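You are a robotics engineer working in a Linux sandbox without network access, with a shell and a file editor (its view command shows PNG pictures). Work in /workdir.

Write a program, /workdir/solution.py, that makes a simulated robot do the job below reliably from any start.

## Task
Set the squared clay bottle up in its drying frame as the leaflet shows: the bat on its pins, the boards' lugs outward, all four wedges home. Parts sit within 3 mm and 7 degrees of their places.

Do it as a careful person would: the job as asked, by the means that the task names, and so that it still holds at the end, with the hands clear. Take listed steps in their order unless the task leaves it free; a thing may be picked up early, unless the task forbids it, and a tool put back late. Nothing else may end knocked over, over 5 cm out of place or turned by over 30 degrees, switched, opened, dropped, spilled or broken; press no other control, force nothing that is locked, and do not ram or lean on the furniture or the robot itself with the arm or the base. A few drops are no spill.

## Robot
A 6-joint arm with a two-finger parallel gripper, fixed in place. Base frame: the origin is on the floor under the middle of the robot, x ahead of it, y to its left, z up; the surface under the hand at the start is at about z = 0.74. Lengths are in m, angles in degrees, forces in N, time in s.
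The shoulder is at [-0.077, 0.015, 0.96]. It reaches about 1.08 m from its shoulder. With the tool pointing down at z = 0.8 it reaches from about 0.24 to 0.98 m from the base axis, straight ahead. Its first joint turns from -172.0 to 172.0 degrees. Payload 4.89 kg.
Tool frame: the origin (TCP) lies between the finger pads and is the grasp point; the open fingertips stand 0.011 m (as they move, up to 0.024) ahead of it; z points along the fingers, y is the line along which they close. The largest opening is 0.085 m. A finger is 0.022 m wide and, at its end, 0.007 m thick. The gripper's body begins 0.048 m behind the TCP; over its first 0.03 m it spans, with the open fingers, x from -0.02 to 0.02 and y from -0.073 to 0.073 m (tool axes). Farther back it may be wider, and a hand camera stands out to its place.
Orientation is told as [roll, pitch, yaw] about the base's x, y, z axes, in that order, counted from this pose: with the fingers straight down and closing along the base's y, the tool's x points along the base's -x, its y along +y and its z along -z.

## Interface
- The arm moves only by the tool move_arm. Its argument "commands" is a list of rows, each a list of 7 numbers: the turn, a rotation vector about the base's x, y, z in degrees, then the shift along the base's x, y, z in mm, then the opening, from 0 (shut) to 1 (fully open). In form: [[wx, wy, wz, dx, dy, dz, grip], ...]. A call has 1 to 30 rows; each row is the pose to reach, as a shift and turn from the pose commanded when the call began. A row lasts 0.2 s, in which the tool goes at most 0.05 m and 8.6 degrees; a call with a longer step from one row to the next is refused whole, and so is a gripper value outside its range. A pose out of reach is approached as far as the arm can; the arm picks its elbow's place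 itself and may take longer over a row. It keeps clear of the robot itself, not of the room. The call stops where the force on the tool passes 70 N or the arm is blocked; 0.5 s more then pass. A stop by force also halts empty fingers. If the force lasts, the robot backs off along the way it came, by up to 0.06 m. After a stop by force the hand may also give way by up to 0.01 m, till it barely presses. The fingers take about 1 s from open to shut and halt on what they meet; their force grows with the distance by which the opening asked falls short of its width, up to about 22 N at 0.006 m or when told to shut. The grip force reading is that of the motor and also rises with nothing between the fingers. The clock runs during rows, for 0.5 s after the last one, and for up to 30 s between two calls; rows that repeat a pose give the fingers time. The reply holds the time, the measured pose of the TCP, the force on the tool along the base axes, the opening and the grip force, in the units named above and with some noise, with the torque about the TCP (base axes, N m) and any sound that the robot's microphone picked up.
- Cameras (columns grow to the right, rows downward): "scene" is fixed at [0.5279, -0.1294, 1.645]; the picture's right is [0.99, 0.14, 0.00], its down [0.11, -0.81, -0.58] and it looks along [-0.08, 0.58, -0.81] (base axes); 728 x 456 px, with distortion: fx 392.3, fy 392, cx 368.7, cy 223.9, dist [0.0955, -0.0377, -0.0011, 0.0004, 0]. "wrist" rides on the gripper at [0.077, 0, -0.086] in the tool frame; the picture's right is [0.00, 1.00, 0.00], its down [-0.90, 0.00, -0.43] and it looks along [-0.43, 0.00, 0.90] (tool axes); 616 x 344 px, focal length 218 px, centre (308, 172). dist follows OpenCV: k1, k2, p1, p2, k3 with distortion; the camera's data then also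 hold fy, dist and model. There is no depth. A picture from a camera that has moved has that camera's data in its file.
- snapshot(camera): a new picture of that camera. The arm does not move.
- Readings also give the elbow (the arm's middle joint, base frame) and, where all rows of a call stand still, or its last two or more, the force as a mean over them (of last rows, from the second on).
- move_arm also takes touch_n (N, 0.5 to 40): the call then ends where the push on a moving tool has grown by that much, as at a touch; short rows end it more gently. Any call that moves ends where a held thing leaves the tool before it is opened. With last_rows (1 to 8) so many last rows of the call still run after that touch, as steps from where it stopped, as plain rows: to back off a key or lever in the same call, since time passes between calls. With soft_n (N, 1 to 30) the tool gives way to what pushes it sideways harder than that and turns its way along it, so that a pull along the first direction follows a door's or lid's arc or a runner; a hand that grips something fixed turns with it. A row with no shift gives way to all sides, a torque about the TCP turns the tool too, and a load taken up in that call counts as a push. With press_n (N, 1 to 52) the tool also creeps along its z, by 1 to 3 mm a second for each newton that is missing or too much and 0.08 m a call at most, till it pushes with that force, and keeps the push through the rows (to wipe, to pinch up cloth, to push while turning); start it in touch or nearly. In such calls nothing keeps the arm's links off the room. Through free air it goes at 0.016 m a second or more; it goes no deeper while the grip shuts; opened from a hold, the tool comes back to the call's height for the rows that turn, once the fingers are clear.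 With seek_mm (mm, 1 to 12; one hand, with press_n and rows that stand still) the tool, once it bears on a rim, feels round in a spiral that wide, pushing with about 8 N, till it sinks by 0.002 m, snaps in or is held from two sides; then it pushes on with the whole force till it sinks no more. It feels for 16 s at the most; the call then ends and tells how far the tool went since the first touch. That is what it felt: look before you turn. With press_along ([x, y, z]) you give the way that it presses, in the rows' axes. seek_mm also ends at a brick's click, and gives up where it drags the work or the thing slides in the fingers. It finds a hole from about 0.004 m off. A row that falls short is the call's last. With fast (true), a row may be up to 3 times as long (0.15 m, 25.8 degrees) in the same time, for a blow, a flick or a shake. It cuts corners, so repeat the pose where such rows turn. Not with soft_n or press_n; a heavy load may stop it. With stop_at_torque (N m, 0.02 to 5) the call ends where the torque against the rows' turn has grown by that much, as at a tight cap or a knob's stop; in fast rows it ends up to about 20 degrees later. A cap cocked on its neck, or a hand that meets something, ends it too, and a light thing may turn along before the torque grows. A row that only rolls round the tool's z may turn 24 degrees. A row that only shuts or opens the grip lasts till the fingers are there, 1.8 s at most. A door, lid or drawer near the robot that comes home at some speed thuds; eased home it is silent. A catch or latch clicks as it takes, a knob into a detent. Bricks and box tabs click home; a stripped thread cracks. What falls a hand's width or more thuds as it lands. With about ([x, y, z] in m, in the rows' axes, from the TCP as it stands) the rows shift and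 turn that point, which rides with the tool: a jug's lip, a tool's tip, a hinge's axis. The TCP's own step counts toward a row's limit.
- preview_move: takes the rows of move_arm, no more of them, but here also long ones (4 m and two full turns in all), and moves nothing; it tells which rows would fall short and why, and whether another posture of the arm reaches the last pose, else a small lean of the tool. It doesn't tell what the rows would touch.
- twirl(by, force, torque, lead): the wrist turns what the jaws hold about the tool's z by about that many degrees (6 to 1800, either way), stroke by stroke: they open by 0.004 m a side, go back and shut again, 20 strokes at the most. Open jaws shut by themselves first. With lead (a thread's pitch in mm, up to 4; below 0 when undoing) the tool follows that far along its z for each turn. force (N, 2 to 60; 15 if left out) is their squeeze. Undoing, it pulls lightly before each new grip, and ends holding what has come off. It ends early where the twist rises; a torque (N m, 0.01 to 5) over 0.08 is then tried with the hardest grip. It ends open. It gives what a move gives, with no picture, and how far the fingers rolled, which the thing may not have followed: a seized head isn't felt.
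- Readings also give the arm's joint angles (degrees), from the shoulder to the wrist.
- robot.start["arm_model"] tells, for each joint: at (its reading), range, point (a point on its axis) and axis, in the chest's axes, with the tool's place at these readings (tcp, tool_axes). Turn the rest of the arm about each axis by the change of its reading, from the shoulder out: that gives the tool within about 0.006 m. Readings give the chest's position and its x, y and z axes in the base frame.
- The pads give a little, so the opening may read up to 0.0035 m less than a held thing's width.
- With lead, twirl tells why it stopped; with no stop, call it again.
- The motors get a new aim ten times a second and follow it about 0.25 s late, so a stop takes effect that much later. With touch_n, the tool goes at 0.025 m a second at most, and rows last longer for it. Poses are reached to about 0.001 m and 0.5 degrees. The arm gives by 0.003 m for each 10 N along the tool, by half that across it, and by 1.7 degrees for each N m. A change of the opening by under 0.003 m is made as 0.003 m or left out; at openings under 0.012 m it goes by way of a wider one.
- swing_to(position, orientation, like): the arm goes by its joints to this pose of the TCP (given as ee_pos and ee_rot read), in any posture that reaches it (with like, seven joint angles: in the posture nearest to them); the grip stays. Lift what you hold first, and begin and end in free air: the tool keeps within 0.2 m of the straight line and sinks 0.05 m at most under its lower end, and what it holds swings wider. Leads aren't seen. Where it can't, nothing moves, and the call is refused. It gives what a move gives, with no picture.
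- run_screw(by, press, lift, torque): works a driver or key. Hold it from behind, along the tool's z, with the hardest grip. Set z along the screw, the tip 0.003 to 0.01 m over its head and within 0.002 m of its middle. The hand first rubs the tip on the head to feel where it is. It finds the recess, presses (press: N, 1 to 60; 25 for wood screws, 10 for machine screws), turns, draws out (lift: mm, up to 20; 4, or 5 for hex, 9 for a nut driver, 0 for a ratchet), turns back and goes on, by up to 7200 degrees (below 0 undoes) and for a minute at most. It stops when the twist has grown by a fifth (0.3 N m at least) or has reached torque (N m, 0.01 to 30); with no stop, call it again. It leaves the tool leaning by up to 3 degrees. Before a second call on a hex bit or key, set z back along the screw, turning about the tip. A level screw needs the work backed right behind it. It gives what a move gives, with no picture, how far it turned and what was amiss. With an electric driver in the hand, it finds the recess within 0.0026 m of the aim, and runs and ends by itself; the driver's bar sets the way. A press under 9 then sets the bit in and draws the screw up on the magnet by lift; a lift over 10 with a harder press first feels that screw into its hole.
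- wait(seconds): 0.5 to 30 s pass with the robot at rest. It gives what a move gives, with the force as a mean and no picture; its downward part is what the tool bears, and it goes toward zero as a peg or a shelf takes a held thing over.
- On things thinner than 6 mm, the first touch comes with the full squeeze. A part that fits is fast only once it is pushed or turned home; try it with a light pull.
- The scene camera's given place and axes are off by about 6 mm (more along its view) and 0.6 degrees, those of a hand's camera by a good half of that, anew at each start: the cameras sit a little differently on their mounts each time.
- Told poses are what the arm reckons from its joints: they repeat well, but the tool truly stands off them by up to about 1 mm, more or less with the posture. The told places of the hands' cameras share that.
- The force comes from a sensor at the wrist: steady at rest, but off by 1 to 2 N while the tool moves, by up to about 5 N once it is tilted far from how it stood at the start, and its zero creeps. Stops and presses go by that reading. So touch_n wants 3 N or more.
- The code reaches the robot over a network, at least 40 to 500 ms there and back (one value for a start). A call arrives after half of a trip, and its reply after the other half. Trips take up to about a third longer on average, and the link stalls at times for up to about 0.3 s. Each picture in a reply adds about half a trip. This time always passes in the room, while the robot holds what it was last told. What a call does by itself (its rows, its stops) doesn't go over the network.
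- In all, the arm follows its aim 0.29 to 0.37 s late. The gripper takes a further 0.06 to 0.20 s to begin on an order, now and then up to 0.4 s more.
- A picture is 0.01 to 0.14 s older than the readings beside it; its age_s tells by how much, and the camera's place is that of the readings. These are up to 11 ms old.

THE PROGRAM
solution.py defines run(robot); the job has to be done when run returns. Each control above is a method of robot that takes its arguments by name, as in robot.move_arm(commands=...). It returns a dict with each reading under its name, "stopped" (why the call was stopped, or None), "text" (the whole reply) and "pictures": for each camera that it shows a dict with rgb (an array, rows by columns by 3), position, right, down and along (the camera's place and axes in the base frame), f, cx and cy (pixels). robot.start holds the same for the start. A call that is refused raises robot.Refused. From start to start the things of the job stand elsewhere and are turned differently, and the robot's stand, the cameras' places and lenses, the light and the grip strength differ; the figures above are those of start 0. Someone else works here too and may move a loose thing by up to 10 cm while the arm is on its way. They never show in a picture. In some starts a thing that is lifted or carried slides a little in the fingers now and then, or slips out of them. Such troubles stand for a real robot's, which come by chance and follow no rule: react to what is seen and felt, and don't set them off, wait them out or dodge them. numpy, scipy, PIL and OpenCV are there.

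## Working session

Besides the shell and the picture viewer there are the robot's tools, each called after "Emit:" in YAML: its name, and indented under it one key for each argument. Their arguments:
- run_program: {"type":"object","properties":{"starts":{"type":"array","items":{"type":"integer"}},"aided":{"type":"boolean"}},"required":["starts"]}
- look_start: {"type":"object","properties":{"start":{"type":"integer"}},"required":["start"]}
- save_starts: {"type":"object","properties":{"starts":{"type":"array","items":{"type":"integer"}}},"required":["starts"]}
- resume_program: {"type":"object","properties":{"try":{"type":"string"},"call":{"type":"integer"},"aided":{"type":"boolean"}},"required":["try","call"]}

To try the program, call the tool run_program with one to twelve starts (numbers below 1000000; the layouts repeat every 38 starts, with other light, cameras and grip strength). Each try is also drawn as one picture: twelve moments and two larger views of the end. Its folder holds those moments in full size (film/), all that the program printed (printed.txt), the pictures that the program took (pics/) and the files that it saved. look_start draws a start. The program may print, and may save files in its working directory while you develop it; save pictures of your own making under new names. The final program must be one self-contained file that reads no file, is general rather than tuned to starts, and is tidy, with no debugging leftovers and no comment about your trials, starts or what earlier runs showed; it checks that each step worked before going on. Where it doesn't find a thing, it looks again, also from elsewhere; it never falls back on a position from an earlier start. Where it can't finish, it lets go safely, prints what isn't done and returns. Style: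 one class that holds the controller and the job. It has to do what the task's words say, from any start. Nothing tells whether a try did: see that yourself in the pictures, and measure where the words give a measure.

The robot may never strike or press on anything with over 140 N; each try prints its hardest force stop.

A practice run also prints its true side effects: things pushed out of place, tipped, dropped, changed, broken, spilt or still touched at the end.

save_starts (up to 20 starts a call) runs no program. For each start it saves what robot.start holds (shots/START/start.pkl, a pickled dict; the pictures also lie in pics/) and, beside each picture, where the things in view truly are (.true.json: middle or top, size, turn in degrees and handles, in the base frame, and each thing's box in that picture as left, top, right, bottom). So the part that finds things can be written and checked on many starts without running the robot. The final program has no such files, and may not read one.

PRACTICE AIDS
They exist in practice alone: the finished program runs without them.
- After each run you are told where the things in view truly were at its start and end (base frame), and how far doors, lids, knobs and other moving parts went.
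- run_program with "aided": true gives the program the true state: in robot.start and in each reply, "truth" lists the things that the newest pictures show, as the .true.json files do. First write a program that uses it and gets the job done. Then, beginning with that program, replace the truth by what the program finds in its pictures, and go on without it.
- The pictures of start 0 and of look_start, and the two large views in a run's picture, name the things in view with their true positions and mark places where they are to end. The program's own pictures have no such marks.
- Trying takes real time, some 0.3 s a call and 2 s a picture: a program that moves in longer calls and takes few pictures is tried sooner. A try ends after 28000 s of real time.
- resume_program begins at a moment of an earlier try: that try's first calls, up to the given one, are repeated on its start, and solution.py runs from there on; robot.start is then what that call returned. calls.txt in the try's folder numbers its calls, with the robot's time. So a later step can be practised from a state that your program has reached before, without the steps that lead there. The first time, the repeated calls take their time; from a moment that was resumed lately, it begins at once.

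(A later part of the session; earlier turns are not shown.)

```bash
cd /workdir; cat src/a_base.py src/b_camera.py
```

```text
"""Sets the squared clay bottle up in its drying frame.

Order of work, as on the leaflet: bat, two boards, bottle, two boards, collar, four wedges.
Everything is found with the wrist camera, by fitting the parts' edges to its pictures.
Lengths are in mm, angles in degrees, poses are 4 x 4 matrices in the robot's base frame.
"""
from contextlib import suppress
from functools import lru_cache
from itertools import islice, product
from types import SimpleNamespace as Record

import cv2
import numpy as np
from numpy.linalg import inv, norm
from scipy.optimize import least_squares
from scipy.spatial import ConvexHull
from scipy.spatial.transform import Rotation

TABLE, STAND_TOP = 740.0, 770.0
UP = np.array([0.0, 0.0, 1.0])


# ---------------------------------------------------------------- poses

def frame(axes, origin):
    pose = np.eye(4)
    pose[:3, :3], pose[:3, 3] = axes, origin
    return pose


def shift(x=0.0, y=0.0, z=0.0):
    return frame(np.eye(3), (x, y, z))


def turn(x=0.0, y=0.0, z=0.0):
    """The pose that is turned by this rotation vector."""
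    return frame(cv2.Rodrigues(np.radians([float(x), float(y), float(z)]))[0], 0.0)


def placed(pose, points):
    """Points of a pose's own frame, seen from outside it. Takes a stack of poses too."""
    return points @ np.swapaxes(pose[..., :3, :3], -1, -2) + pose[..., None, :3, 3]


def unit(vectors):
    return vectors / (norm(vectors, axis=-1, keepdims=True) + 1e-12)


def bearing(vector):
    return np.degrees(np.arctan2(vector[1], vector[0]))


def polar(radius, azimuth, z=TABLE):
    return np.array([radius * np.cos(np.radians(azimuth)), radius * np.sin(np.radians(azimuth)), z])


def difference(start, end):
    """The turn and the shift, along the base's axes, that lead from one pose to another."""
    spin = Rotation.from_matrix(end[:3, :3] @ start[:3, :3].T).as_rotvec(degrees=True)
    return spin, end[:3, 3] - start[:3, 3]


def apart(start, end):
    """Angle and distance between two poses."""
    return tuple(norm(part) for part in difference(start, end))


def line(start, end, step, angle=7.5):
    """Evenly spaced poses after start, up to end."""
    spin, way = difference(start, end)
    count = int(np.ceil(max(norm(way) / step, norm(spin) / angle, 1e-6)))
    return [frame(turn(*spin * share)[:3, :3] @ start[:3, :3], start[:3, 3] + way * share)
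            for share in np.arange(1, count + 1) / count]


# ---------------------------------------------------------------- the arm

DOWN = turn(y=180)
SHOULDER = np.array([60.0, 0.0, 960.0])
UPPER_ARM, FOREARM, SIDE_STEP, WRIST_STEP, HAND = 425.0, 392.0, 134.0, 100.0, 242.0
JOINT_LOW = np.array([-165.0, -14.0, 14.0, -62.0, 20.0, -174.0])
JOINT_HIGH = np.array([165.0, 108.0, 157.0, 250.0, 150.0, 174.0])
FULLY_OPEN = 85.0


def posture(tools):
    """Inverse kinematics, elbow up, for a stack of tool poses."""
    tools = np.asarray(tools).reshape(-1, 4, 4)
    x, y, z, tcp = (tools[:, :3, k] for k in range(4))
    wrist = tcp - HAND * z - SHOULDER
    reach = np.maximum(np.hypot(wrist[:, 0], wrist[:, 1]), SIDE_STEP)
    swing = np.arctan2(wrist[:, 1], wrist[:, 0]) - np.arcsin(SIDE_STEP / reach)
    ahead = np.stack([np.cos(swing), np.sin(swing), 0 * swing], 1)
    left = np.cross(UP, ahead)
    link = unit(np.cross(z, left))
    knee = wrist - WRIST_STEP * link
    out, high = (knee * ahead).sum(1), knee[:, 2]
    cosine = np.clip((out ** 2 + high ** 2 - UPPER_ARM ** 2 - FOREARM ** 2) / (2 * UPPER_ARM * FOREARM), -1, 1)
    bend = np.arccos(cosine)
    lean = np.arctan2(out, high) - np.arctan2(FOREARM * np.sin(bend), UPPER_ARM + FOREARM * cosine)
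    pitch = np.arctan2(-link[:, 2], (link * ahead).sum(1))
    side = np.arccos(np.clip((z * left).sum(1), -1, 1))
    roll = np.arctan2((link * y).sum(1), -(link * x).sum(1))
    joints = np.degrees(np.stack([swing, lean, bend, lean + bend - pitch, side, roll], 1))
    elbow = UPPER_ARM * (np.sin(lean)[:, None] * ahead + np.cos(lean)[:, None] * UP)
    cuff = knee - SIDE_STEP * left
    spine = [wrist + 90 * z, wrist + 45 * z, wrist, wrist - 15 * z, (wrist + knee) / 2, knee, knee - 12 * link,
             (knee + cuff) / 2, cuff] + [cuff + (elbow - cuff) * share for share in (0.15, 0.3, 0.5)]
    return Record(slack=np.minimum(joints - JOINT_LOW, JOINT_HIGH - joints).min(1), joints=joints,
                  angles=np.degrees(np.stack([swing, pitch, side, roll], 1)), spine=np.stack(spine, 1) + SHOULDER)


def tool_axes(swing, pitch, side, roll):
    """The tool's axes for the four angles that posture() gives."""
    return (turn(z=swing) @ turn(y=pitch) @ turn(x=90 - side) @ DOWN @ turn(z=roll))[:3, :3]


def arc(start, end, bow=0.0):
    """Poses from start to end, round the base, that keep the wrist's joints within their ranges."""
    angles = posture([start, end]).angles
    radii = [norm(pose[:2, 3]) for pose in (start, end)]
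    azimuths = [bearing(pose[:2, 3]) for pose in (start, end)]
    length = norm(end[:3, 3] - start[:3, 3]) + 2 * abs(bow)
    count = int(np.ceil(max(length / 12, np.abs(angles[1] - angles[0]).sum() / 4, 1)))
    poses = []
    for share in np.arange(1, count + 1) / count:
        def mix(a, b):
            return a + (b - a) * share
        spot = polar(mix(*radii) + bow * np.sin(np.pi * share), mix(*azimuths), mix(start[2, 3], end[2, 3]))
        poses.append(frame(tool_axes(*mix(*angles)), spot))
    return poses


def fingertip(opening):
    """How far the fingertips stand ahead of the TCP."""
    return float(np.interp(opening, [0, 13, 28, 42, 54, 60, 72, 85], [23.9, 24, 23.5, 22.2, 19.9, 18.9, 15.5, 10.7]))


def box(x0, x1, y0, y1, z0, z1):
    return np.array(list(product((x0, x1), (y0, y1), (z0, z1))), float)


def finger_boxes(opening):
    half, tip = opening / 2, fingertip(opening)
    one = [box(-11, 11, half, half + 7.5, tip - 39, tip),
           box(-10, 10, half + 5, half + 13.5, tip - 39, tip - 7),
           box(-10, 10, half + 5, half + 24, tip - 45, tip - 30),
           box(-20, 20, half - 6, half + 38, tip - 60, tip - 39),
           box(-20, 20, 20, min(73, half + 46), -90, tip - 55)]
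    return one + [corners * [1, -1, 1] for corners in one]


@lru_cache(None)
def hand_points(opening):
    """Points on the skin of the fingers, the gripper's body and its cameras, in the tool's frame."""
    rigid = [box(-20, 20, -25, 25, -90, -48), box(-34, 34, -34, 34, -150, -85),
             box(62, 99, -22, 22, -114, -76), box(34, 62, -15, 15, -125, -100), box(-52, -30, -17, 17, -120, -72)]
    points = []
    for corners in finger_boxes(opening) + rigid:
        low, high = corners.min(0), corners.max(0)
        pitch = 7.5 if high[2] > 0 else 16
        grid = np.array(list(product(*(np.linspace(a, b, int(np.ceil((b - a) / pitch)) + 1)
                                       for a, b in zip(low, high)))))
        on_faces = (np.isclose(grid, low) | np.isclose(grid, high)).sum(1)
        points.append(grid[(on_faces > 1) | np.isclose(grid[:, 2], high[2])])
    return np.concatenate(points)


# ---------------------------------------------------------------- the parts' shapes

def ring(radius, z, x=0.0, sides=24):
    angles = (np.arange(sides) + 0.5) * 2 * np.pi / sides
    radius = radius / np.cos(np.pi / sides)
    return np.stack([x + radius * np.cos(angles), radius * np.sin(angles), np.full(sides, float(z))], 1)


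def drum(radius, z0, z1, top_radius=None, x=0.0, sides=24):
    return np.concatenate([ring(radius, z0, x, sides), ring(top_radius or radius, z1, x, sides)])


def oblong(x0, x1, y0, y1, z):
    return np.array([[x0, y0, z], [x1, y0, z], [x1, y1, z], [x0, y1, z]], float)


def squircle(half, power, z):
    points = ring(1.0, z, sides=32)
    points[:, :2] *= half / norm(points[:, :2], power, axis=1, keepdims=True)
    return points


def depth_in(shape, points):
    """Distance of points from a shape, negative inside it; a little short off its corners."""
    return np.maximum.reduceat(shape.planes[:, :3] @ points.T + shape.planes[:, 3:], shape.first).min(0)


def make_shape(name, solids, marks=(), unseen=(), pitch=3.0, crease=0.8):
    """A rigid body of convex solids, with points along its edges. Marks are outlines on level faces."""
    planes, edges = [], []
    for index, corners in enumerate([*solids, *unseen]):
        hull = ConvexHull(corners)
        planes.append(np.unique(hull.equations.round(5), axis=0))
        for face, others in enumerate(hull.neighbors if index < len(solids) else ()):
            for k, other in enumerate(others):
                normals = hull.equations[[face, other], :3]
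                if other > face and normals[0] @ normals[1] < 0.9995:
                    edges.append((*corners[np.delete(hull.simplices[face], k)], *normals, False))
    edges += [(a, b, UP, UP, True) for loop in marks for a, b in zip(loop, np.roll(loop, -1, 0))]
    shape = Record(name=name, solids=list(solids), pitch=pitch,
                   planes=np.concatenate(planes), first=np.cumsum([0] + [len(p) for p in planes[:-1]]))
    samples = []
    for a, b, one, other, mark in edges:
        count = max(1, round(norm(b - a) / pitch))
        samples += [(a + (b - a) * (k + 0.5) / count, unit(b - a), one, other, [mark] * 3) for k in range(count)]
    samples = np.random.default_rng(0).permutation(np.array(samples, float))
    points, along, one, other, mark = samples.transpose(1, 0, 2)
    mark = mark[:, 0] > 0
    out, across = unit(one + other), unit(one - other)
    free = [depth_in(shape, points + 0.3 * (out + sign * 1.6 * across)) > 0 for sign in (1, -1)]
    covered = depth_in(shape, points + 0.3 * out) < 0
    keep = mark | np.where(covered, free[0] != free[1], free[0] & free[1])
    lift = 0.4 * np.where(covered[:, None], np.where(free[0][:, None], across, -across), out)
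    shape.points, shape.along, shape.one, shape.other = points[keep], along[keep], one[keep], other[keep]
    shape.lifted = (points + lift)[keep]
    shape.sharp = (mark | ((one * other).sum(1) < crease))[keep]
    everything = np.concatenate([*solids, *unseen])
    shape.low, shape.high = everything.min(0), everything.max(0)
    shape.middle = (shape.low + shape.high) / 2
    shape.radius = norm(everything - shape.middle, axis=1).max()
    between = (shape.points + np.roll(shape.points, 1, 0)) / 2
    shape.inner = between[np.argsort(depth_in(shape, between))[:40]]
    return shape


def section(half_width, y0, y1, z):
    return oblong(-half_width, half_width, y0, y1, z)


PIN_RADIUS, SLOT_RADIUS, SLOT_DEPTH, BAT_HEIGHT = 85.0, 33.9, 18.0, 27.0
BOARD_WIDTH, BOARD_HEIGHT, LUG_TOP = 54.0, 116.0, 92.0
COLLAR_HEIGHT, HEAD_HEIGHT, BOTTLE_HEIGHT = 16.0, 20.0, 150.0
RACK_SLOTS, RACK_FLOOR = (-78.0, -26.0, 26.0, 78.0), 8.0
WEDGE_SLOTS, WEDGE_RACK_HEIGHT = (-72.0, -24.0, 24.0, 72.0), 44.0

# A board's origin is the middle of its foot, a wedge's the top of its blade; both have y outward.
BOARD = make_shape("board", [
    np.concatenate([section(25.5, -3.5, 3.5, 0), section(27, -5, 5, 2.5), section(27, -5, 5, 108),
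                    section(27, -5, 1.75, 115.6)]),
    box(15, 26, 5, 13, 83, 91.6), box(-26, -15, 5, 13, 83, 91.6)], pitch=2.5, crease=0.9)
WEDGE = make_shape("wedge", [box(-14, 14, 0.2, 12.4, -0.3, 19.5),
                             np.concatenate([section(10.2, 0.2, 6.4, -0.3), section(7.75, 0, 1.4, -34.8)])], pitch=1.5)
COLLAR = make_shape("collar", [placed(turn(z=90 * k), box(*sides, 0, COLLAR_HEIGHT)) for k in range(4) for sides in (
    (45.15, 53.5, -74, 74), (39.7, 45.15, 10.6, 74), (39.7, 45.15, -74, -10.6))])
BOTTLE = make_shape("bottle", [
    np.concatenate([squircle(26, 6, 0), squircle(28, 6, 4), squircle(28, 6, 88), squircle(21, 2.5, 106), ring(13, 121)]),
    drum(13, 121, 140),
    np.concatenate([ring(13, 140), ring(17.5, 146), ring(18.2, 147.7), ring(17.5, 149.3), ring(15.8, BOTTLE_HEIGHT)])],
    pitch=2.5)
# The bat's origin is the top of its plinth; its holes, and the wheel's pins, lie on the x axis.
BAT = make_shape(
    "bat",
    [drum(100, -BAT_HEIGHT, -SLOT_DEPTH, sides=64), box(-51, 51, -51, 51, -SLOT_DEPTH, 0),
     box(-20, 20, 76, 88, -SLOT_DEPTH, -0.5), box(-20, 20, -88, -76, -SLOT_DEPTH, -0.5)],
    marks=[mark for side in (1, -1) for mark in (
        oblong(side * 28.45, side * 39.3, -27.7, 27.7, 0), ring(6.1, -SLOT_DEPTH, side * PIN_RADIUS))])
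WHEEL = make_shape("wheel", [drum(97.6, -10, 0, sides=64)] + [drum(4.8, 0, 14.5, 2.6, side * PIN_RADIUS, 16) for side in (1, -1)],
                   unseen=[drum(60, -45, -10, sides=12)], pitch=1.5)
STAND = make_shape("stand", [box(-50, 50, -50, 50, 0, STAND_TOP - TABLE)])
RACK = make_shape("board rack", [box(-38, 38, -100, 100, 0, 26)],
                  marks=[section(28, y - 5.8, y + 5.8, 26) for y in RACK_SLOTS])
WEDGE_RACK = make_shape("wedge rack", [box(-22, 22, -95, 95, 0, WEDGE_RACK_HEIGHT)],
                        marks=[section(10.4, y, y + 6.3, WEDGE_RACK_HEIGHT) for y in WEDGE_SLOTS])


# ---------------------------------------------------------------- pictures

MOUNT = shift(77, 0, -86) @ turn(y=-25.5) @ turn(z=90)


def make_picture(data, tool, opening, mount):
    rgb = np.asarray(data["rgb"])
    picture = Record(rgb=rgb, f=data["f"], centre=np.array([data["cx"] - 0.5, data["cy"] - 0.5]),
                     tool=tool, opening=opening, slopes=None)
    picture.tones = tones(picture)
    set_mount(picture, mount)
    return picture


def set_mount(picture, mount):
    """Puts the camera on the hand, and blanks what the fingers hide from it."""
    picture.camera = picture.tool @ mount
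    hidden = np.ones(picture.rgb.shape[:2], np.uint8)
    hidden[3:-3, 3:-3] = 0
    for corners in finger_boxes(picture.opening) + [box(-20, 20, -40, 40, -60, -48)]:
        corners = np.clip(corners, [-14, -99, -65], [14, 99, 99])
        pixels, _ = project(picture, placed(picture.tool, corners))
        cv2.fillConvexPoly(hidden, cv2.convexHull(pixels.round().astype(np.int32)), 1)
    picture.usable = 1 - cv2.dilate(hidden, np.ones((7, 7), np.uint8))


def project(picture, points):
    local = (points - picture.camera[:3, 3]) @ picture.camera[:3, :3]
    depth = np.maximum(local[..., 2], 1.0)
    return local[..., :2] / depth[..., None] * picture.f + picture.centre, depth


def on_level(picture, pixels, z):
    """Where the rays through these pixels meet the height z."""
    rays = np.concatenate([(pixels - picture.centre) / picture.f, np.ones_like(pixels[..., :1])], -1)
    rays = rays @ picture.camera[:3, :3].T
    return picture.camera[:3, 3] + rays * (z - picture.camera[2, 3]) / np.minimum(rays[..., 2:], -1e-6)


def sample(image, pixels, method=cv2.INTER_LINEAR):
    grid = pixels.reshape(-1, pixels.shape[-2], 2).astype(np.float32)
    return cv2.remap(image, grid, None, method).reshape(pixels.shape[:-1] + image.shape[2:])


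def viewpoint(target, distance, azimuth, slant=0.0):
    """The tool pose whose camera sees the target clear of the fingers, looking slant away from straight down."""
    sight = turn(z=azimuth) @ turn(y=-slant)
    pose = sight @ turn(y=12) @ DOWN
    pose[:3, 3] = target + distance * sight[:3, 2] - pose[:3, :3] @ MOUNT[:3, 3]
    return pose


def level_grid(centre, reach, step):
    """Points of a level square; its rows go along y."""
    steps = np.arange(-reach, reach + step / 2, step)
    x, y = np.meshgrid(centre[0] + steps, centre[1] + steps)
    return np.dstack([x, y, np.full(x.shape, centre[2])]).astype(np.float32)


def from_above(picture, image, grid, slant=60.0):
    """An image of this picture, redrawn on a level grid, and where it is valid."""
    pixels, _ = project(picture, grid)
    rays = grid - picture.camera[:3, 3]
    steep = np.hypot(rays[..., 0], rays[..., 1]) < -rays[..., 2] * np.tan(np.radians(slant))
    return sample(image, pixels), steep & (sample(picture.usable, pixels, cv2.INTER_NEAREST) > 0)


def blur(image, sigma):
    return cv2.GaussianBlur(image, (0, 0), sigma)


def grain_matches(pictures, table, step=1.6):
    """Spots of the table's grain, as pixels in two pictures each."""
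    middle = np.mean([picture.camera[:3, 3] for picture in pictures], 0)
    grid = level_grid([middle[0], middle[1], table], 680, step)
    layers = []
    for picture in pictures:
        grey, valid = from_above(picture, np.log(picture.rgb[..., 1:].mean(2, dtype=np.float32) + 8), grid, 52)
        grain = blur(grey, 1.0) - blur(grey, 4.0)
        strong = cv2.dilate((np.abs(grain) > 0.2).astype(np.uint8), np.ones((9, 9), np.uint8)) > 0
        grain /= np.sqrt(blur(grain ** 2, 6.0) + 1e-4)
        valid = cv2.erode((valid & ~strong).astype(np.uint8), np.ones((19, 19), np.uint8))
        layers.append((np.clip(128 + 45 * grain, 0, 255).astype(np.uint8), valid))
    matches = []
    for i, (grain, valid) in enumerate(layers):
        spots = cv2.goodFeaturesToTrack(grain, 250, 0.05, 10, mask=valid, blockSize=13)
        for j in range(i + 1, len(layers) if spots is not None else 0):
            here = spots[layers[j][1][spots[:, 0, 1].astype(int), spots[:, 0, 0].astype(int)] > 0]
            if len(here) < 8:
                continue
            there, found, error = cv2.calcOpticalFlowPyrLK(grain, layers[j][0], here, None, winSize=(21, 21), maxLevel=1)
            good = (found[:, 0] > 0) & (error[:, 0] < 22)
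            ends = [grid[0, 0] + np.pad(step * cells[good, 0], ((0, 0), (0, 1))) for cells in (here, there)]
            matches.append((pictures[i], project(pictures[i], ends[0])[0], pictures[j], project(pictures[j], ends[1])[0]))
    return matches


def calibrate(pictures):
    """How the camera truly sits on the hand: the way in which the table's grain overlaps between pictures."""
    def mount_for(state):
        return shift(*state[3:6]) @ MOUNT @ turn(*state[:3])

    def misfit(state):
        mount = mount_for(state)
        for picture in pictures:
            picture.camera = picture.tool @ mount
        gaps = [(on_level(one, here, TABLE + state[6]) - on_level(other, there, TABLE + state[6]))[:, :2].ravel()
                for one, here, other, there in matches]
        return np.concatenate(gaps + [state * [0.2, 0.2, 0.2, 0.02, 0.02, 0.02, 0.2]])

    state = np.zeros(7)
    for scale in (1.5, 0.5, 0.4):
        matches = grain_matches(pictures, TABLE + state[6])
        state = least_squares(misfit, state, loss="cauchy", f_scale=scale).x
        for picture in pictures:
            set_mount(picture, mount_for(state))
    return mount_for(state)


def told_camera(data):
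    axes = Rotation.from_matrix(np.stack([data["right"], data["down"], data["along"]], 1)).as_matrix()
    return frame(axes, 1000 * np.asarray(data["position"]))


def tool_from_camera(camera, offset):
    """The camera's told pose is finer than the tool's, but it is off by a fixed turn and shift."""
    return frame(turn(*offset[:3])[:3, :3] @ camera[:3, :3], camera[:3, 3] + offset[3:]) @ inv(MOUNT)
```

```bash
cd /workdir; cat src/d_find.py
```

```text
# ---------------------------------------------------------------- finding things

def tones(picture):
    """Brightness, redness and blueness of each pixel, as logarithms."""
    red, green, blue = np.log(blur(picture.rgb.astype(np.float32), 0.8) + 8).transpose(2, 0, 1)
    return np.dstack([(red + green + blue) / 3, red - green, blue - red])


def tint(thing, pictures):
    """A thing's median tones, less those of the table around it."""
    found = []
    around = middle(thing) * [1, 1, 0] + np.concatenate([ring(r, TABLE) for r in (60, 100, 140, 180)])
    for picture in pictures:
        both = []
        for points in (placed(thing.pose, thing.shape.inner), around):
            pixels = project(picture, points)[0][None]
            usable = sample(picture.usable, pixels, cv2.INTER_NEAREST)[0] > 0
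            both.append(sample(picture.tones, pixels)[0, usable])
        if min(map(len, both)) > 10:
            found.append(np.median(both[0], 0) - np.median(both[1], 0))
    return np.median(found, 0) if found else np.zeros(3)


def edge_directions(pictures, grid):
    """Where the pictures agree on edges at the grid's height: a complex number of twice the normal's angle."""
    total, count = 0.0, 0.7
    for picture in pictures:
        image, valid = from_above(picture, picture.tones * np.float32([1.0, 2.0, 1.0]), grid, 56)
        dx, dy = (cv2.Sobel(image, -1, k, 1 - k, scale=1 / 8) for k in (1, 0))
        doubled = (dx * dx - dy * dy).sum(2) + 2j * (dx * dy).sum(2)
        valid = cv2.erode(valid.astype(np.uint8), np.ones((3, 3), np.uint8))
        total, count = total + valid * doubled / (np.abs(doubled) + 0.07 ** 2), count + valid
    field = (total / count).astype(np.complex64)
    field = np.dstack([field.real, field.imag])
    return blur(field, 0.7) - blur(field, 5.0)


def guesses(shape, rest, levels, period, fields, count):
    """Poses at which the shape's level edges, turned about the vertical, match the edge directions best."""
    step, size = fields.step, int(shape.radius / fields.step) + 3
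    overhead = Record(camera=shift(z=5000) @ turn(x=180), f=4200.0, centre=np.array([200.0, 200.0]),
                      usable=np.ones((400, 400), np.uint8))
    seen = outline(Record(shape=shape, pose=rest), overhead)
    points, normals = placed(rest, shape.points[seen.index]), seen.normals * [1, -1]
    layers = [(fields.at(z), np.abs(points[:, 2] - z) < 7) for z in levels]
    yaws = np.linspace(0, period, max(1, int(np.radians(period) * shape.radius / 5)), endpoint=False)
    best, best_yaw = np.full(fields.grid.shape[:2], -1.0, np.float32), np.zeros(fields.grid.shape[:2])
    for yaw in yaws:
        score = 0.0
        for field, use in layers:
            spin = np.exp(1j * np.radians(yaw))
            spots = (points[use, :2] @ [1, 1j]) * spin / step + size * (1 + 1j)
            kernel = np.zeros((2 * size + 1, 2 * size + 1), complex)
            np.add.at(kernel, (spots.imag.round().astype(int), spots.real.round().astype(int)),
                      (normals[use] @ [1, 1j] * spin) ** 2 / sum(use.sum() for _, use in layers))
            score += cv2.filter2D(field[..., 0], -1, kernel.real) + cv2.filter2D(field[..., 1], -1, kernel.imag)
        best_yaw[score > best] = yaw
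        best = np.maximum(best, score)
    peaks = np.argwhere(best == cv2.dilate(best, np.ones((9, 9), np.uint8)))
    peaks = peaks[np.argsort(-best[tuple(peaks.T)])[:count]]
    return [shift(*fields.grid[row, col, :2]) @ turn(z=best_yaw[row, col]) @ rest for row, col in peaks]


def edge_fields(pictures, centre, reach, step=3.0):
    """Edge directions over a square of the table, worked out for each height when it is first asked for."""
    grid = level_grid([centre[0], centre[1], 0.0], reach, step)
    return Record(grid=grid, step=step, at=lru_cache(None)(lambda z: edge_directions(pictures, grid + np.float32(z * UP))))


LEVEL = (0.2, 0.2, 10, 10, 10, 3)
BEDDED = (0.02, 0.02, 10, 10, 10, 0.15)
FREE = (15, 15, 15, 10, 10, 10)
DOUBTFUL = 0.45
BOARD_MIDDLE = shift(z=BOARD_HEIGHT / 2)
BOARD_FLAT = turn(x=-90) @ inv(BOARD_MIDDLE)
BOARD_FLIPS = [BOARD_MIDDLE @ flip @ inv(BOARD_MIDDLE) for flip in (turn(), turn(y=180), turn(z=180), turn(x=180))]
PINS = make_shape("pins", WHEEL.solids[1:], pitch=1.0)


def rest(pose, levels, period, least, tints, spread=LEVEL, variants=(turn(),), usual=True):
    """A way of resting: the pose over the origin, the heights of its top edges, the turn after which it looks
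    the same, the agreement and range of tints that it must show, and the changes from which fits begin."""
    return Record(pose=pose, levels=levels, period=period, least=least, tints=np.array(tints), spread=spread,
                  variants=variants, usual=usual)


def leaning_board(roll, pitch):
    """A board with one edge or corner on the table."""
    pose = turn(x=pitch) @ turn(y=roll) @ BOARD_FLAT
    heights = placed(pose, BOARD.points)[:, 2]
    levels = range(746, round(TABLE + np.ptp(heights)) + 7, 13)
    return rest(shift(z=TABLE - heights.min()) @ pose, levels, 360, 0.42, WOOD, FREE, BOARD_FLIPS[::2], False)


WOOD, PALE = [(-0.7, -0.15, -0.25), (0.9, 0.12, 0.35)], [(0.15, -0.22, -0.2), (1.0, 0.06, 0.4)]
GREY, BROWN = [(-1.2, -0.4, 0.08), (0.5, -0.02, 0.9)], [(-1.3, 0.08, -0.9), (-0.05, 0.42, 0.0)]
RED = [(-1.4, 0.35, -2.0), (0.3, 1.4, -0.3)]
BOARD_LEANS = [BOARD_MIDDLE @ shift(y=-rise) @ turn(x=pitch) @ inv(BOARD_MIDDLE)
               for rise, pitch in ((0, 5), (0, -5), (10, 0), (18, 16), (18, -16), (26, 0))]
BOARD_STANDS = [shift(x=x) @ flip for x in (0, 11, -11) for flip in BOARD_FLIPS[::2]]
WEDGE_FLIP = shift(y=6.3) @ turn(z=180) @ shift(y=-6.3)
WEDGE_LIES = [turn(x=90), shift(z=12.6) @ turn(x=-90), shift(z=14) @ turn(y=90), shift(z=14) @ turn(y=-90),
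              shift(z=HEAD_HEIGHT) @ turn(x=180)]
TILTS = [turn()] + [turn(*polar(14, azimuth, 0.0)) for azimuth in range(0, 360, 60)]

WHEEL.rests = [rest(shift(z=785), [785], 1, 0.35, GREY)]
BAT.rests = [rest(shift(z=797), [797, 779], 180, 0.38, WOOD)]
BAT.rests += [rest(shift(z=z), [z, z - SLOT_DEPTH], 180, 0.38, WOOD, FREE, TILTS, False) for z in (770, 790, 815)]
BOTTLE.rests = [rest(shift(z=TABLE + z), [888 + z], 1, 0.3, GREY, variants=[turn(z=yaw) for yaw in (0, 30, 60)], usual=z == 0)
                for z in (0, 57, 72)]
BOTTLE.rests.append(rest(shift(0, 75, TABLE + 28) @ turn(x=90), [770], 360, 0.3, GREY, FREE, usual=False))
COLLAR.rests = [rest(shift(z=TABLE), [756], 90, 0.33, BROWN)]
COLLAR.rests += [rest(shift(z=z), [z + COLLAR_HEIGHT], 90, 0.33, BROWN, FREE, TILTS, False) for z in (755, 780, 890, 912)]
RACK.rests = [rest(shift(z=TABLE), [766], 180, 0.45, WOOD, variants=[shift(y=y) for y in (0, 52, -52)])]
BOARD.rests = [rest(shift(z=z - 3) @ BOARD_FLAT, [z], 180, 0.42, PALE, FREE, BOARD_LEANS, z < 780) for z in (753, 772, 795, 818)]
BOARD.rests += [rest(shift(z=z), [z + 115], 180, 0.3, WOOD, (4, 2, 10, 10, 10, 6), BOARD_STANDS, z < 780) for z in (743, 796)]
BOARD.rests += [leaning_board(*angles) for angles in ((90, 0), (90, 10), (33, 0), (62, 0), (0, 32), (0, 56), (35, 18), (-35, 18))]
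WEDGE.rests = [rest(shift(0, -6.3, z), [z + HEAD_HEIGHT], 180, 0.25, RED, variants=[shift(y=y) for y in (0, 13, -13)],
                    usual=z < 800) for z in (784, 904)]
WEDGE.rests += [rest(shift(z=z) @ WEDGE_LIES[lie], [z + top], 360, 0.3, RED, FREE, (turn(), WEDGE_FLIP), False)
                for z in (TABLE, 787, 810, 905) for lie, top in ((0, 10), (2, 25), (4, 20))]

# The exact poses in which things rest level; the first few of them are those to put a thing down in.
BOARD.beds = [shift(z=TABLE + 4.73) @ turn(x=-84.4), shift(z=TABLE + 5) @ turn(x=90)] + [
    shift(z=TABLE + z) @ end for z in (0, RACK_FLOOR) for end in BOARD_FLIPS[:2]]
BAT.beds = [shift(z=z) for z in (767, 797, 812)]
BOTTLE.beds = [shift(z=TABLE), shift(z=TABLE + 28) @ turn(x=90)]
COLLAR.beds = RACK.beds = [shift(z=TABLE)]
WEDGE.beds = [shift(z=z) @ lie for z in (TABLE, 784) for lie in WEDGE_LIES] + [shift(z=784)]
BOARD.put_downs, WEDGE.put_downs = BOARD.beds[:3], WEDGE.beds[:4]
BAT.put_downs, BOTTLE.put_downs, COLLAR.put_downs = BAT.beds[:1], BOTTLE.beds[:1], COLLAR.beds
# The turns after which things look nearly the same.
BAT.flips = BOTTLE.flips = COLLAR.flips = RACK.flips = [turn()]
BOARD.flips, WEDGE.flips = BOARD_FLIPS, [turn(), WEDGE_FLIP]


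def nearest_pictures(pictures, point, count=7):
    """The nearest pictures that have this point in view."""
    def shows(picture):
        return sample(picture.usable, project(picture, point[None])[0][None], cv2.INTER_NEAREST)[0, 0]
    return sorted(filter(shows, pictures), key=lambda picture: norm(picture.camera[:3, 3] - point))[:count]


def best_fit(shape, poses, pictures, others, spread, pivot=None):
    """The best of the fits that begin at these poses."""
    trials = [Record(shape=shape, pose=pose) for pose in poses]
    best = trials[0] if len(trials) == 1 else max(
        trials, key=lambda trial: fit(trial, pictures, others, spread, pivot, reaches=(6, 3.5, 2)))
    best.score = fit(best, pictures, others, spread, pivot)
    return best


def coincide(thing, other, share=0.2):
    """Whether two things take up the same room."""
    return (depth_in(other.shape, placed(inv(other.pose) @ thing.pose, thing.shape.inner)) < 1).mean() > share


def tinted(thing, way, pictures, slack=0.0):
    tone = tint(thing, pictures)
    return ((way.tints[0] - slack < tone) & (tone < way.tints[1] + slack)).all()


def plausible(thing, way, pictures):
    return thing.score > way.least and tinted(thing, way, pictures)


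def lowest(thing):
    return placed(thing.pose, thing.shape.points)[:, 2].min()


def bedded(thing, bed):
    """The nearest pose to a thing's that differs from bed only by a level shift and a turn about the vertical."""
    spin = thing.pose[:3, :3] @ bed[:3, :3].T
    pose = turn(z=bearing((spin[0, 0] + spin[1, 1], spin[1, 0] - spin[0, 1]))) @ bed
    return shift(*(middle(thing) - placed(pose, thing.shape.middle[None])[0])[:2]) @ pose


def evidence(thing, pictures, others):
    """Edge points that are there count for a pose, those that are missing against it."""
    found = (snap_to_edges(seen, 1.5) for seen in outlines(thing, pictures, others))
    return sum((np.sqrt(merit) * np.exp(-0.5 * offset ** 2) - 0.28).sum() for offset, merit in found)


def settle(thing, pictures, others, trust=0.0):
    """Decides which way round a roughly fitted thing is, and whether it rests level or leans on something.
    The present way round begins with a lead of trust."""
    others = [other for other in others if other is not thing]
    best = []
    for flip in thing.shape.flips:
        free = Record(shape=thing.shape, pose=thing.pose @ flip, level=False)
        fit(free, pictures, others, FREE, reaches=(2.5, 1.5))
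        propped = gaps(placed(free.pose, free.shape.points), others).min() < 4
        free.merit = evidence(free, pictures, others) * (0.85 if propped else 0.4) - 10 * max(0, TABLE - 3 - lowest(free))
        trials = [free]
        for bed in thing.shape.beds:
            trial = Record(shape=thing.shape, pose=bedded(free, bed), level=True)
            if apart(trial.pose, free.pose)[0] < 14 and norm(middle(trial) - middle(free)) < 9:
                fit(trial, pictures, others, BEDDED, reaches=(4, 2.5, 1.5, 1.5))
                trial.merit = evidence(trial, pictures, others)
                trials.append(trial)
        best.append(max(trials, key=lambda trial: trial.merit))
    best[0].merit += trust
    best.sort(key=lambda trial: -trial.merit)
    thing.pose, thing.level = best[0].pose, best[0].level
    thing.lead = best[0].merit - best[1].merit if best[1:] else 0.0
    thing.score = agreement(thing, pictures, others)[0]


def orient_wheel(wheel, pictures, others):
    def pins_at(yaw):
        return Record(shape=PINS, pose=wheel.pose @ turn(z=yaw))
    pins = max(map(pins_at, range(0, 180, 2)), key=lambda trial: agreement(trial, pictures, others)[0])
    fit(pins, pictures, others, (0.01, 0.01, 3, 0.1, 0.1, 0.1), reaches=(2, 1.5, 1.5))
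    wheel.pose = pins.pose


def orient_stand(stand, pictures, others):
    """Turns the stand as these pictures show it, if they show it better than any before."""
    trial = best_fit(STAND, [stand.pose @ turn(z=yaw) for yaw in range(0, 90, 10)], pictures, others, (0.1, 0.1, 5, 2, 2, 0.2))
    merit = evidence(trial, pictures, others)
    if merit > stand.merit:
        stand.pose, stand.merit = trial.pose, merit


def candidates(shape, way, known, pictures, fields):
    """Fits of a shape in one way of resting, from the best guess on, where the colour is right and nothing known is."""
    for pose in guesses(shape, way.pose, way.levels, way.period, fields, 40):
        starts = [Record(shape=shape, pose=pose @ variant) for variant in way.variants]
        near = nearest_pictures(pictures, middle(starts[0]))
        if any(tinted(start, way, near, 0.06) and not any(coincide(start, other, 0.6) for other in known) for start in starts):
            yield best_fit(shape, [start.pose for start in starts], near, known, way.spread), way, near


def shake(thing, pictures, others):
    """Improves a poor fit by fitting anew from poses scattered round it."""
    random, flips = np.random.default_rng(0), thing.shape.flips
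    for turn_over in range(70):
        scatter = random.normal(0, (9, 9, 4, 4, 4, 5))
        trial = Record(shape=thing.shape, pose=nudged(thing.pose @ flips[turn_over % len(flips)], shift(*middle(thing)), scatter))
        trial.score = fit(trial, pictures, others, FREE, reaches=(6, 3.5, 2, 1.5))
        if trial.score > thing.score and not any(coincide(trial, other) for other in others):
            vars(thing).update(vars(trial))


def find(shape, count, known, pictures, fields, unusual=False):
    """Up to count things of this shape that the pictures show besides the known ones."""
    fits = [candidate for way in shape.rests if way.usual or unusual
            for candidate in islice(candidates(shape, way, known, pictures, fields), 2 * count + 2 * way.usual)]
    hopeful = sorted(((thing, near) for thing, way, near in fits if tinted(thing, way, near)
                      and not any(coincide(thing, other) for other in known)), key=lambda pair: -pair[0].score)
    if unusual and sum(thing.score > DOUBTFUL for thing, near in hopeful) < count:
        for thing, near in hopeful[:8]:
            shake(thing, near, known)
    found = []
    while len(found) < count:
        fitting = [thing for thing, way, near in fits
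                   if plausible(thing, way, near) and not any(coincide(thing, other) for other in known + found)]
        if not fitting:
            break
        found.append(max(fitting, key=lambda thing: thing.score))
        for thing, way, near in fits:
            if 0 < norm(middle(thing) - middle(found[-1])) < 2 * shape.radius:
                thing.score = fit(thing, near, known + found, way.spread, reaches=(3, 2, 1.5))
    return found


def rack_of(wedges, pictures, others):
    """The rack that these wedges stand in."""
    poses = [wedges[0].pose @ flip @ shift(0, y, -WEDGE_RACK_HEIGHT) for flip in WEDGE.flips for y in WEDGE_SLOTS]
    spots = np.array([middle(wedge) for wedge in wedges])
    reaches = np.array([np.abs(placed(inv(pose), spots)[:, 1]).max() for pose in poses])
    poses = [pose for pose, reach in zip(poses, reaches) if reach < max(90, reaches.min() + 1)]
    return best_fit(WEDGE_RACK, poses, nearest_pictures(pictures, spots.mean(0)), others, (0.1, 0.1, 4, 2, 0.3, 0.5))


def off_slot(pose, rack):
    """How far the blade of a wedge at this pose is from the nearest slot of its rack."""
    return min(norm((inv(rack.pose) @ pose @ shift(y=3.15))[:2, 3] - (0, y + 3.15)) for y in WEDGE_SLOTS)


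def map_room(pictures, things, centre, step=6.0):
    """Distances to the edge of the bare table, and to whatever else may stand tall: leaflet, pots, walls."""
    grid = level_grid([centre[0], centre[1], TABLE], 800, step)
    layers, weights = [], []
    for picture in pictures:
        bare = np.ones_like(picture.usable)
        for thing in things:
            pixels, depth = project(picture, placed(thing.pose, np.concatenate(thing.shape.solids)))
            if depth.min() > 30:
                cv2.fillConvexPoly(bare, cv2.convexHull(pixels.round().astype(np.int32)), 0)
        tone, valid = from_above(picture, blur(picture.tones, 2.0), grid, 62)
        valid &= from_above(picture, cv2.erode(bare, np.ones((11, 11), np.uint8)), grid)[0] > 0
        layers.append(tone)
        weights.append(valid * unit(picture.camera[:3, 3] - grid)[..., 2] ** 6)
    layers, weights = np.array(layers), np.array(weights)
    close = norm(grid[..., :2] - centre[:2], axis=2) < 300
    usual = np.median(layers[(weights > 0) & close], 0)
    odd = (norm((layers - usual) * [0.0, 2.0, 1.0], axis=3) > 0.36) | (layers[..., 0] - usual[0] > 0.4)
    wood = ((weights * ~odd).sum(0) > 0.5 * weights.sum(0)).astype(np.uint8)
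    for thing in things:
        spots = (placed(thing.pose, np.concatenate(thing.shape.solids))[:, :2] - grid[0, 0, :2]) / step
        footprint = cv2.convexHull(spots.round().astype(np.int32))
        cv2.fillConvexPoly(wood, footprint, 1)
        cv2.polylines(wood, [footprint], True, 1, 7)
    wood = cv2.morphologyEx(wood, cv2.MORPH_OPEN, np.ones((5, 5), np.uint8))
    wood = cv2.morphologyEx(wood, cv2.MORPH_CLOSE, np.ones((7, 7), np.uint8))
    table = np.zeros_like(wood)
    cv2.drawContours(table, [max(cv2.findContours(wood, cv2.RETR_EXTERNAL, cv2.CHAIN_APPROX_SIMPLE)[0],
                                 key=cv2.contourArea)], 0, 1, -1)
    table = cv2.morphologyEx(table, cv2.MORPH_OPEN, cv2.getStructuringElement(cv2.MORPH_ELLIPSE, (25, 25))) > 0
    in_front = grid[..., :2] @ unit(centre[:2]) < norm(centre[:2]) - 60

    def signed(mask):
        within, without = (cv2.distanceTransform(side.astype(np.uint8), cv2.DIST_L2, 5) for side in (mask, ~mask))
        return step * np.where(mask, within - 0.5, 0.5 - without)
    return Record(corner=grid[0, 0, :2], step=step, inside=signed(table), clear=signed(table | in_front))


def look_up(room, layer, points):
    cells = np.clip(((points[..., :2] - room.corner) / room.step).round().astype(int), 0, len(layer) - 1)
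    return layer[cells[..., 1], cells[..., 0]]
```

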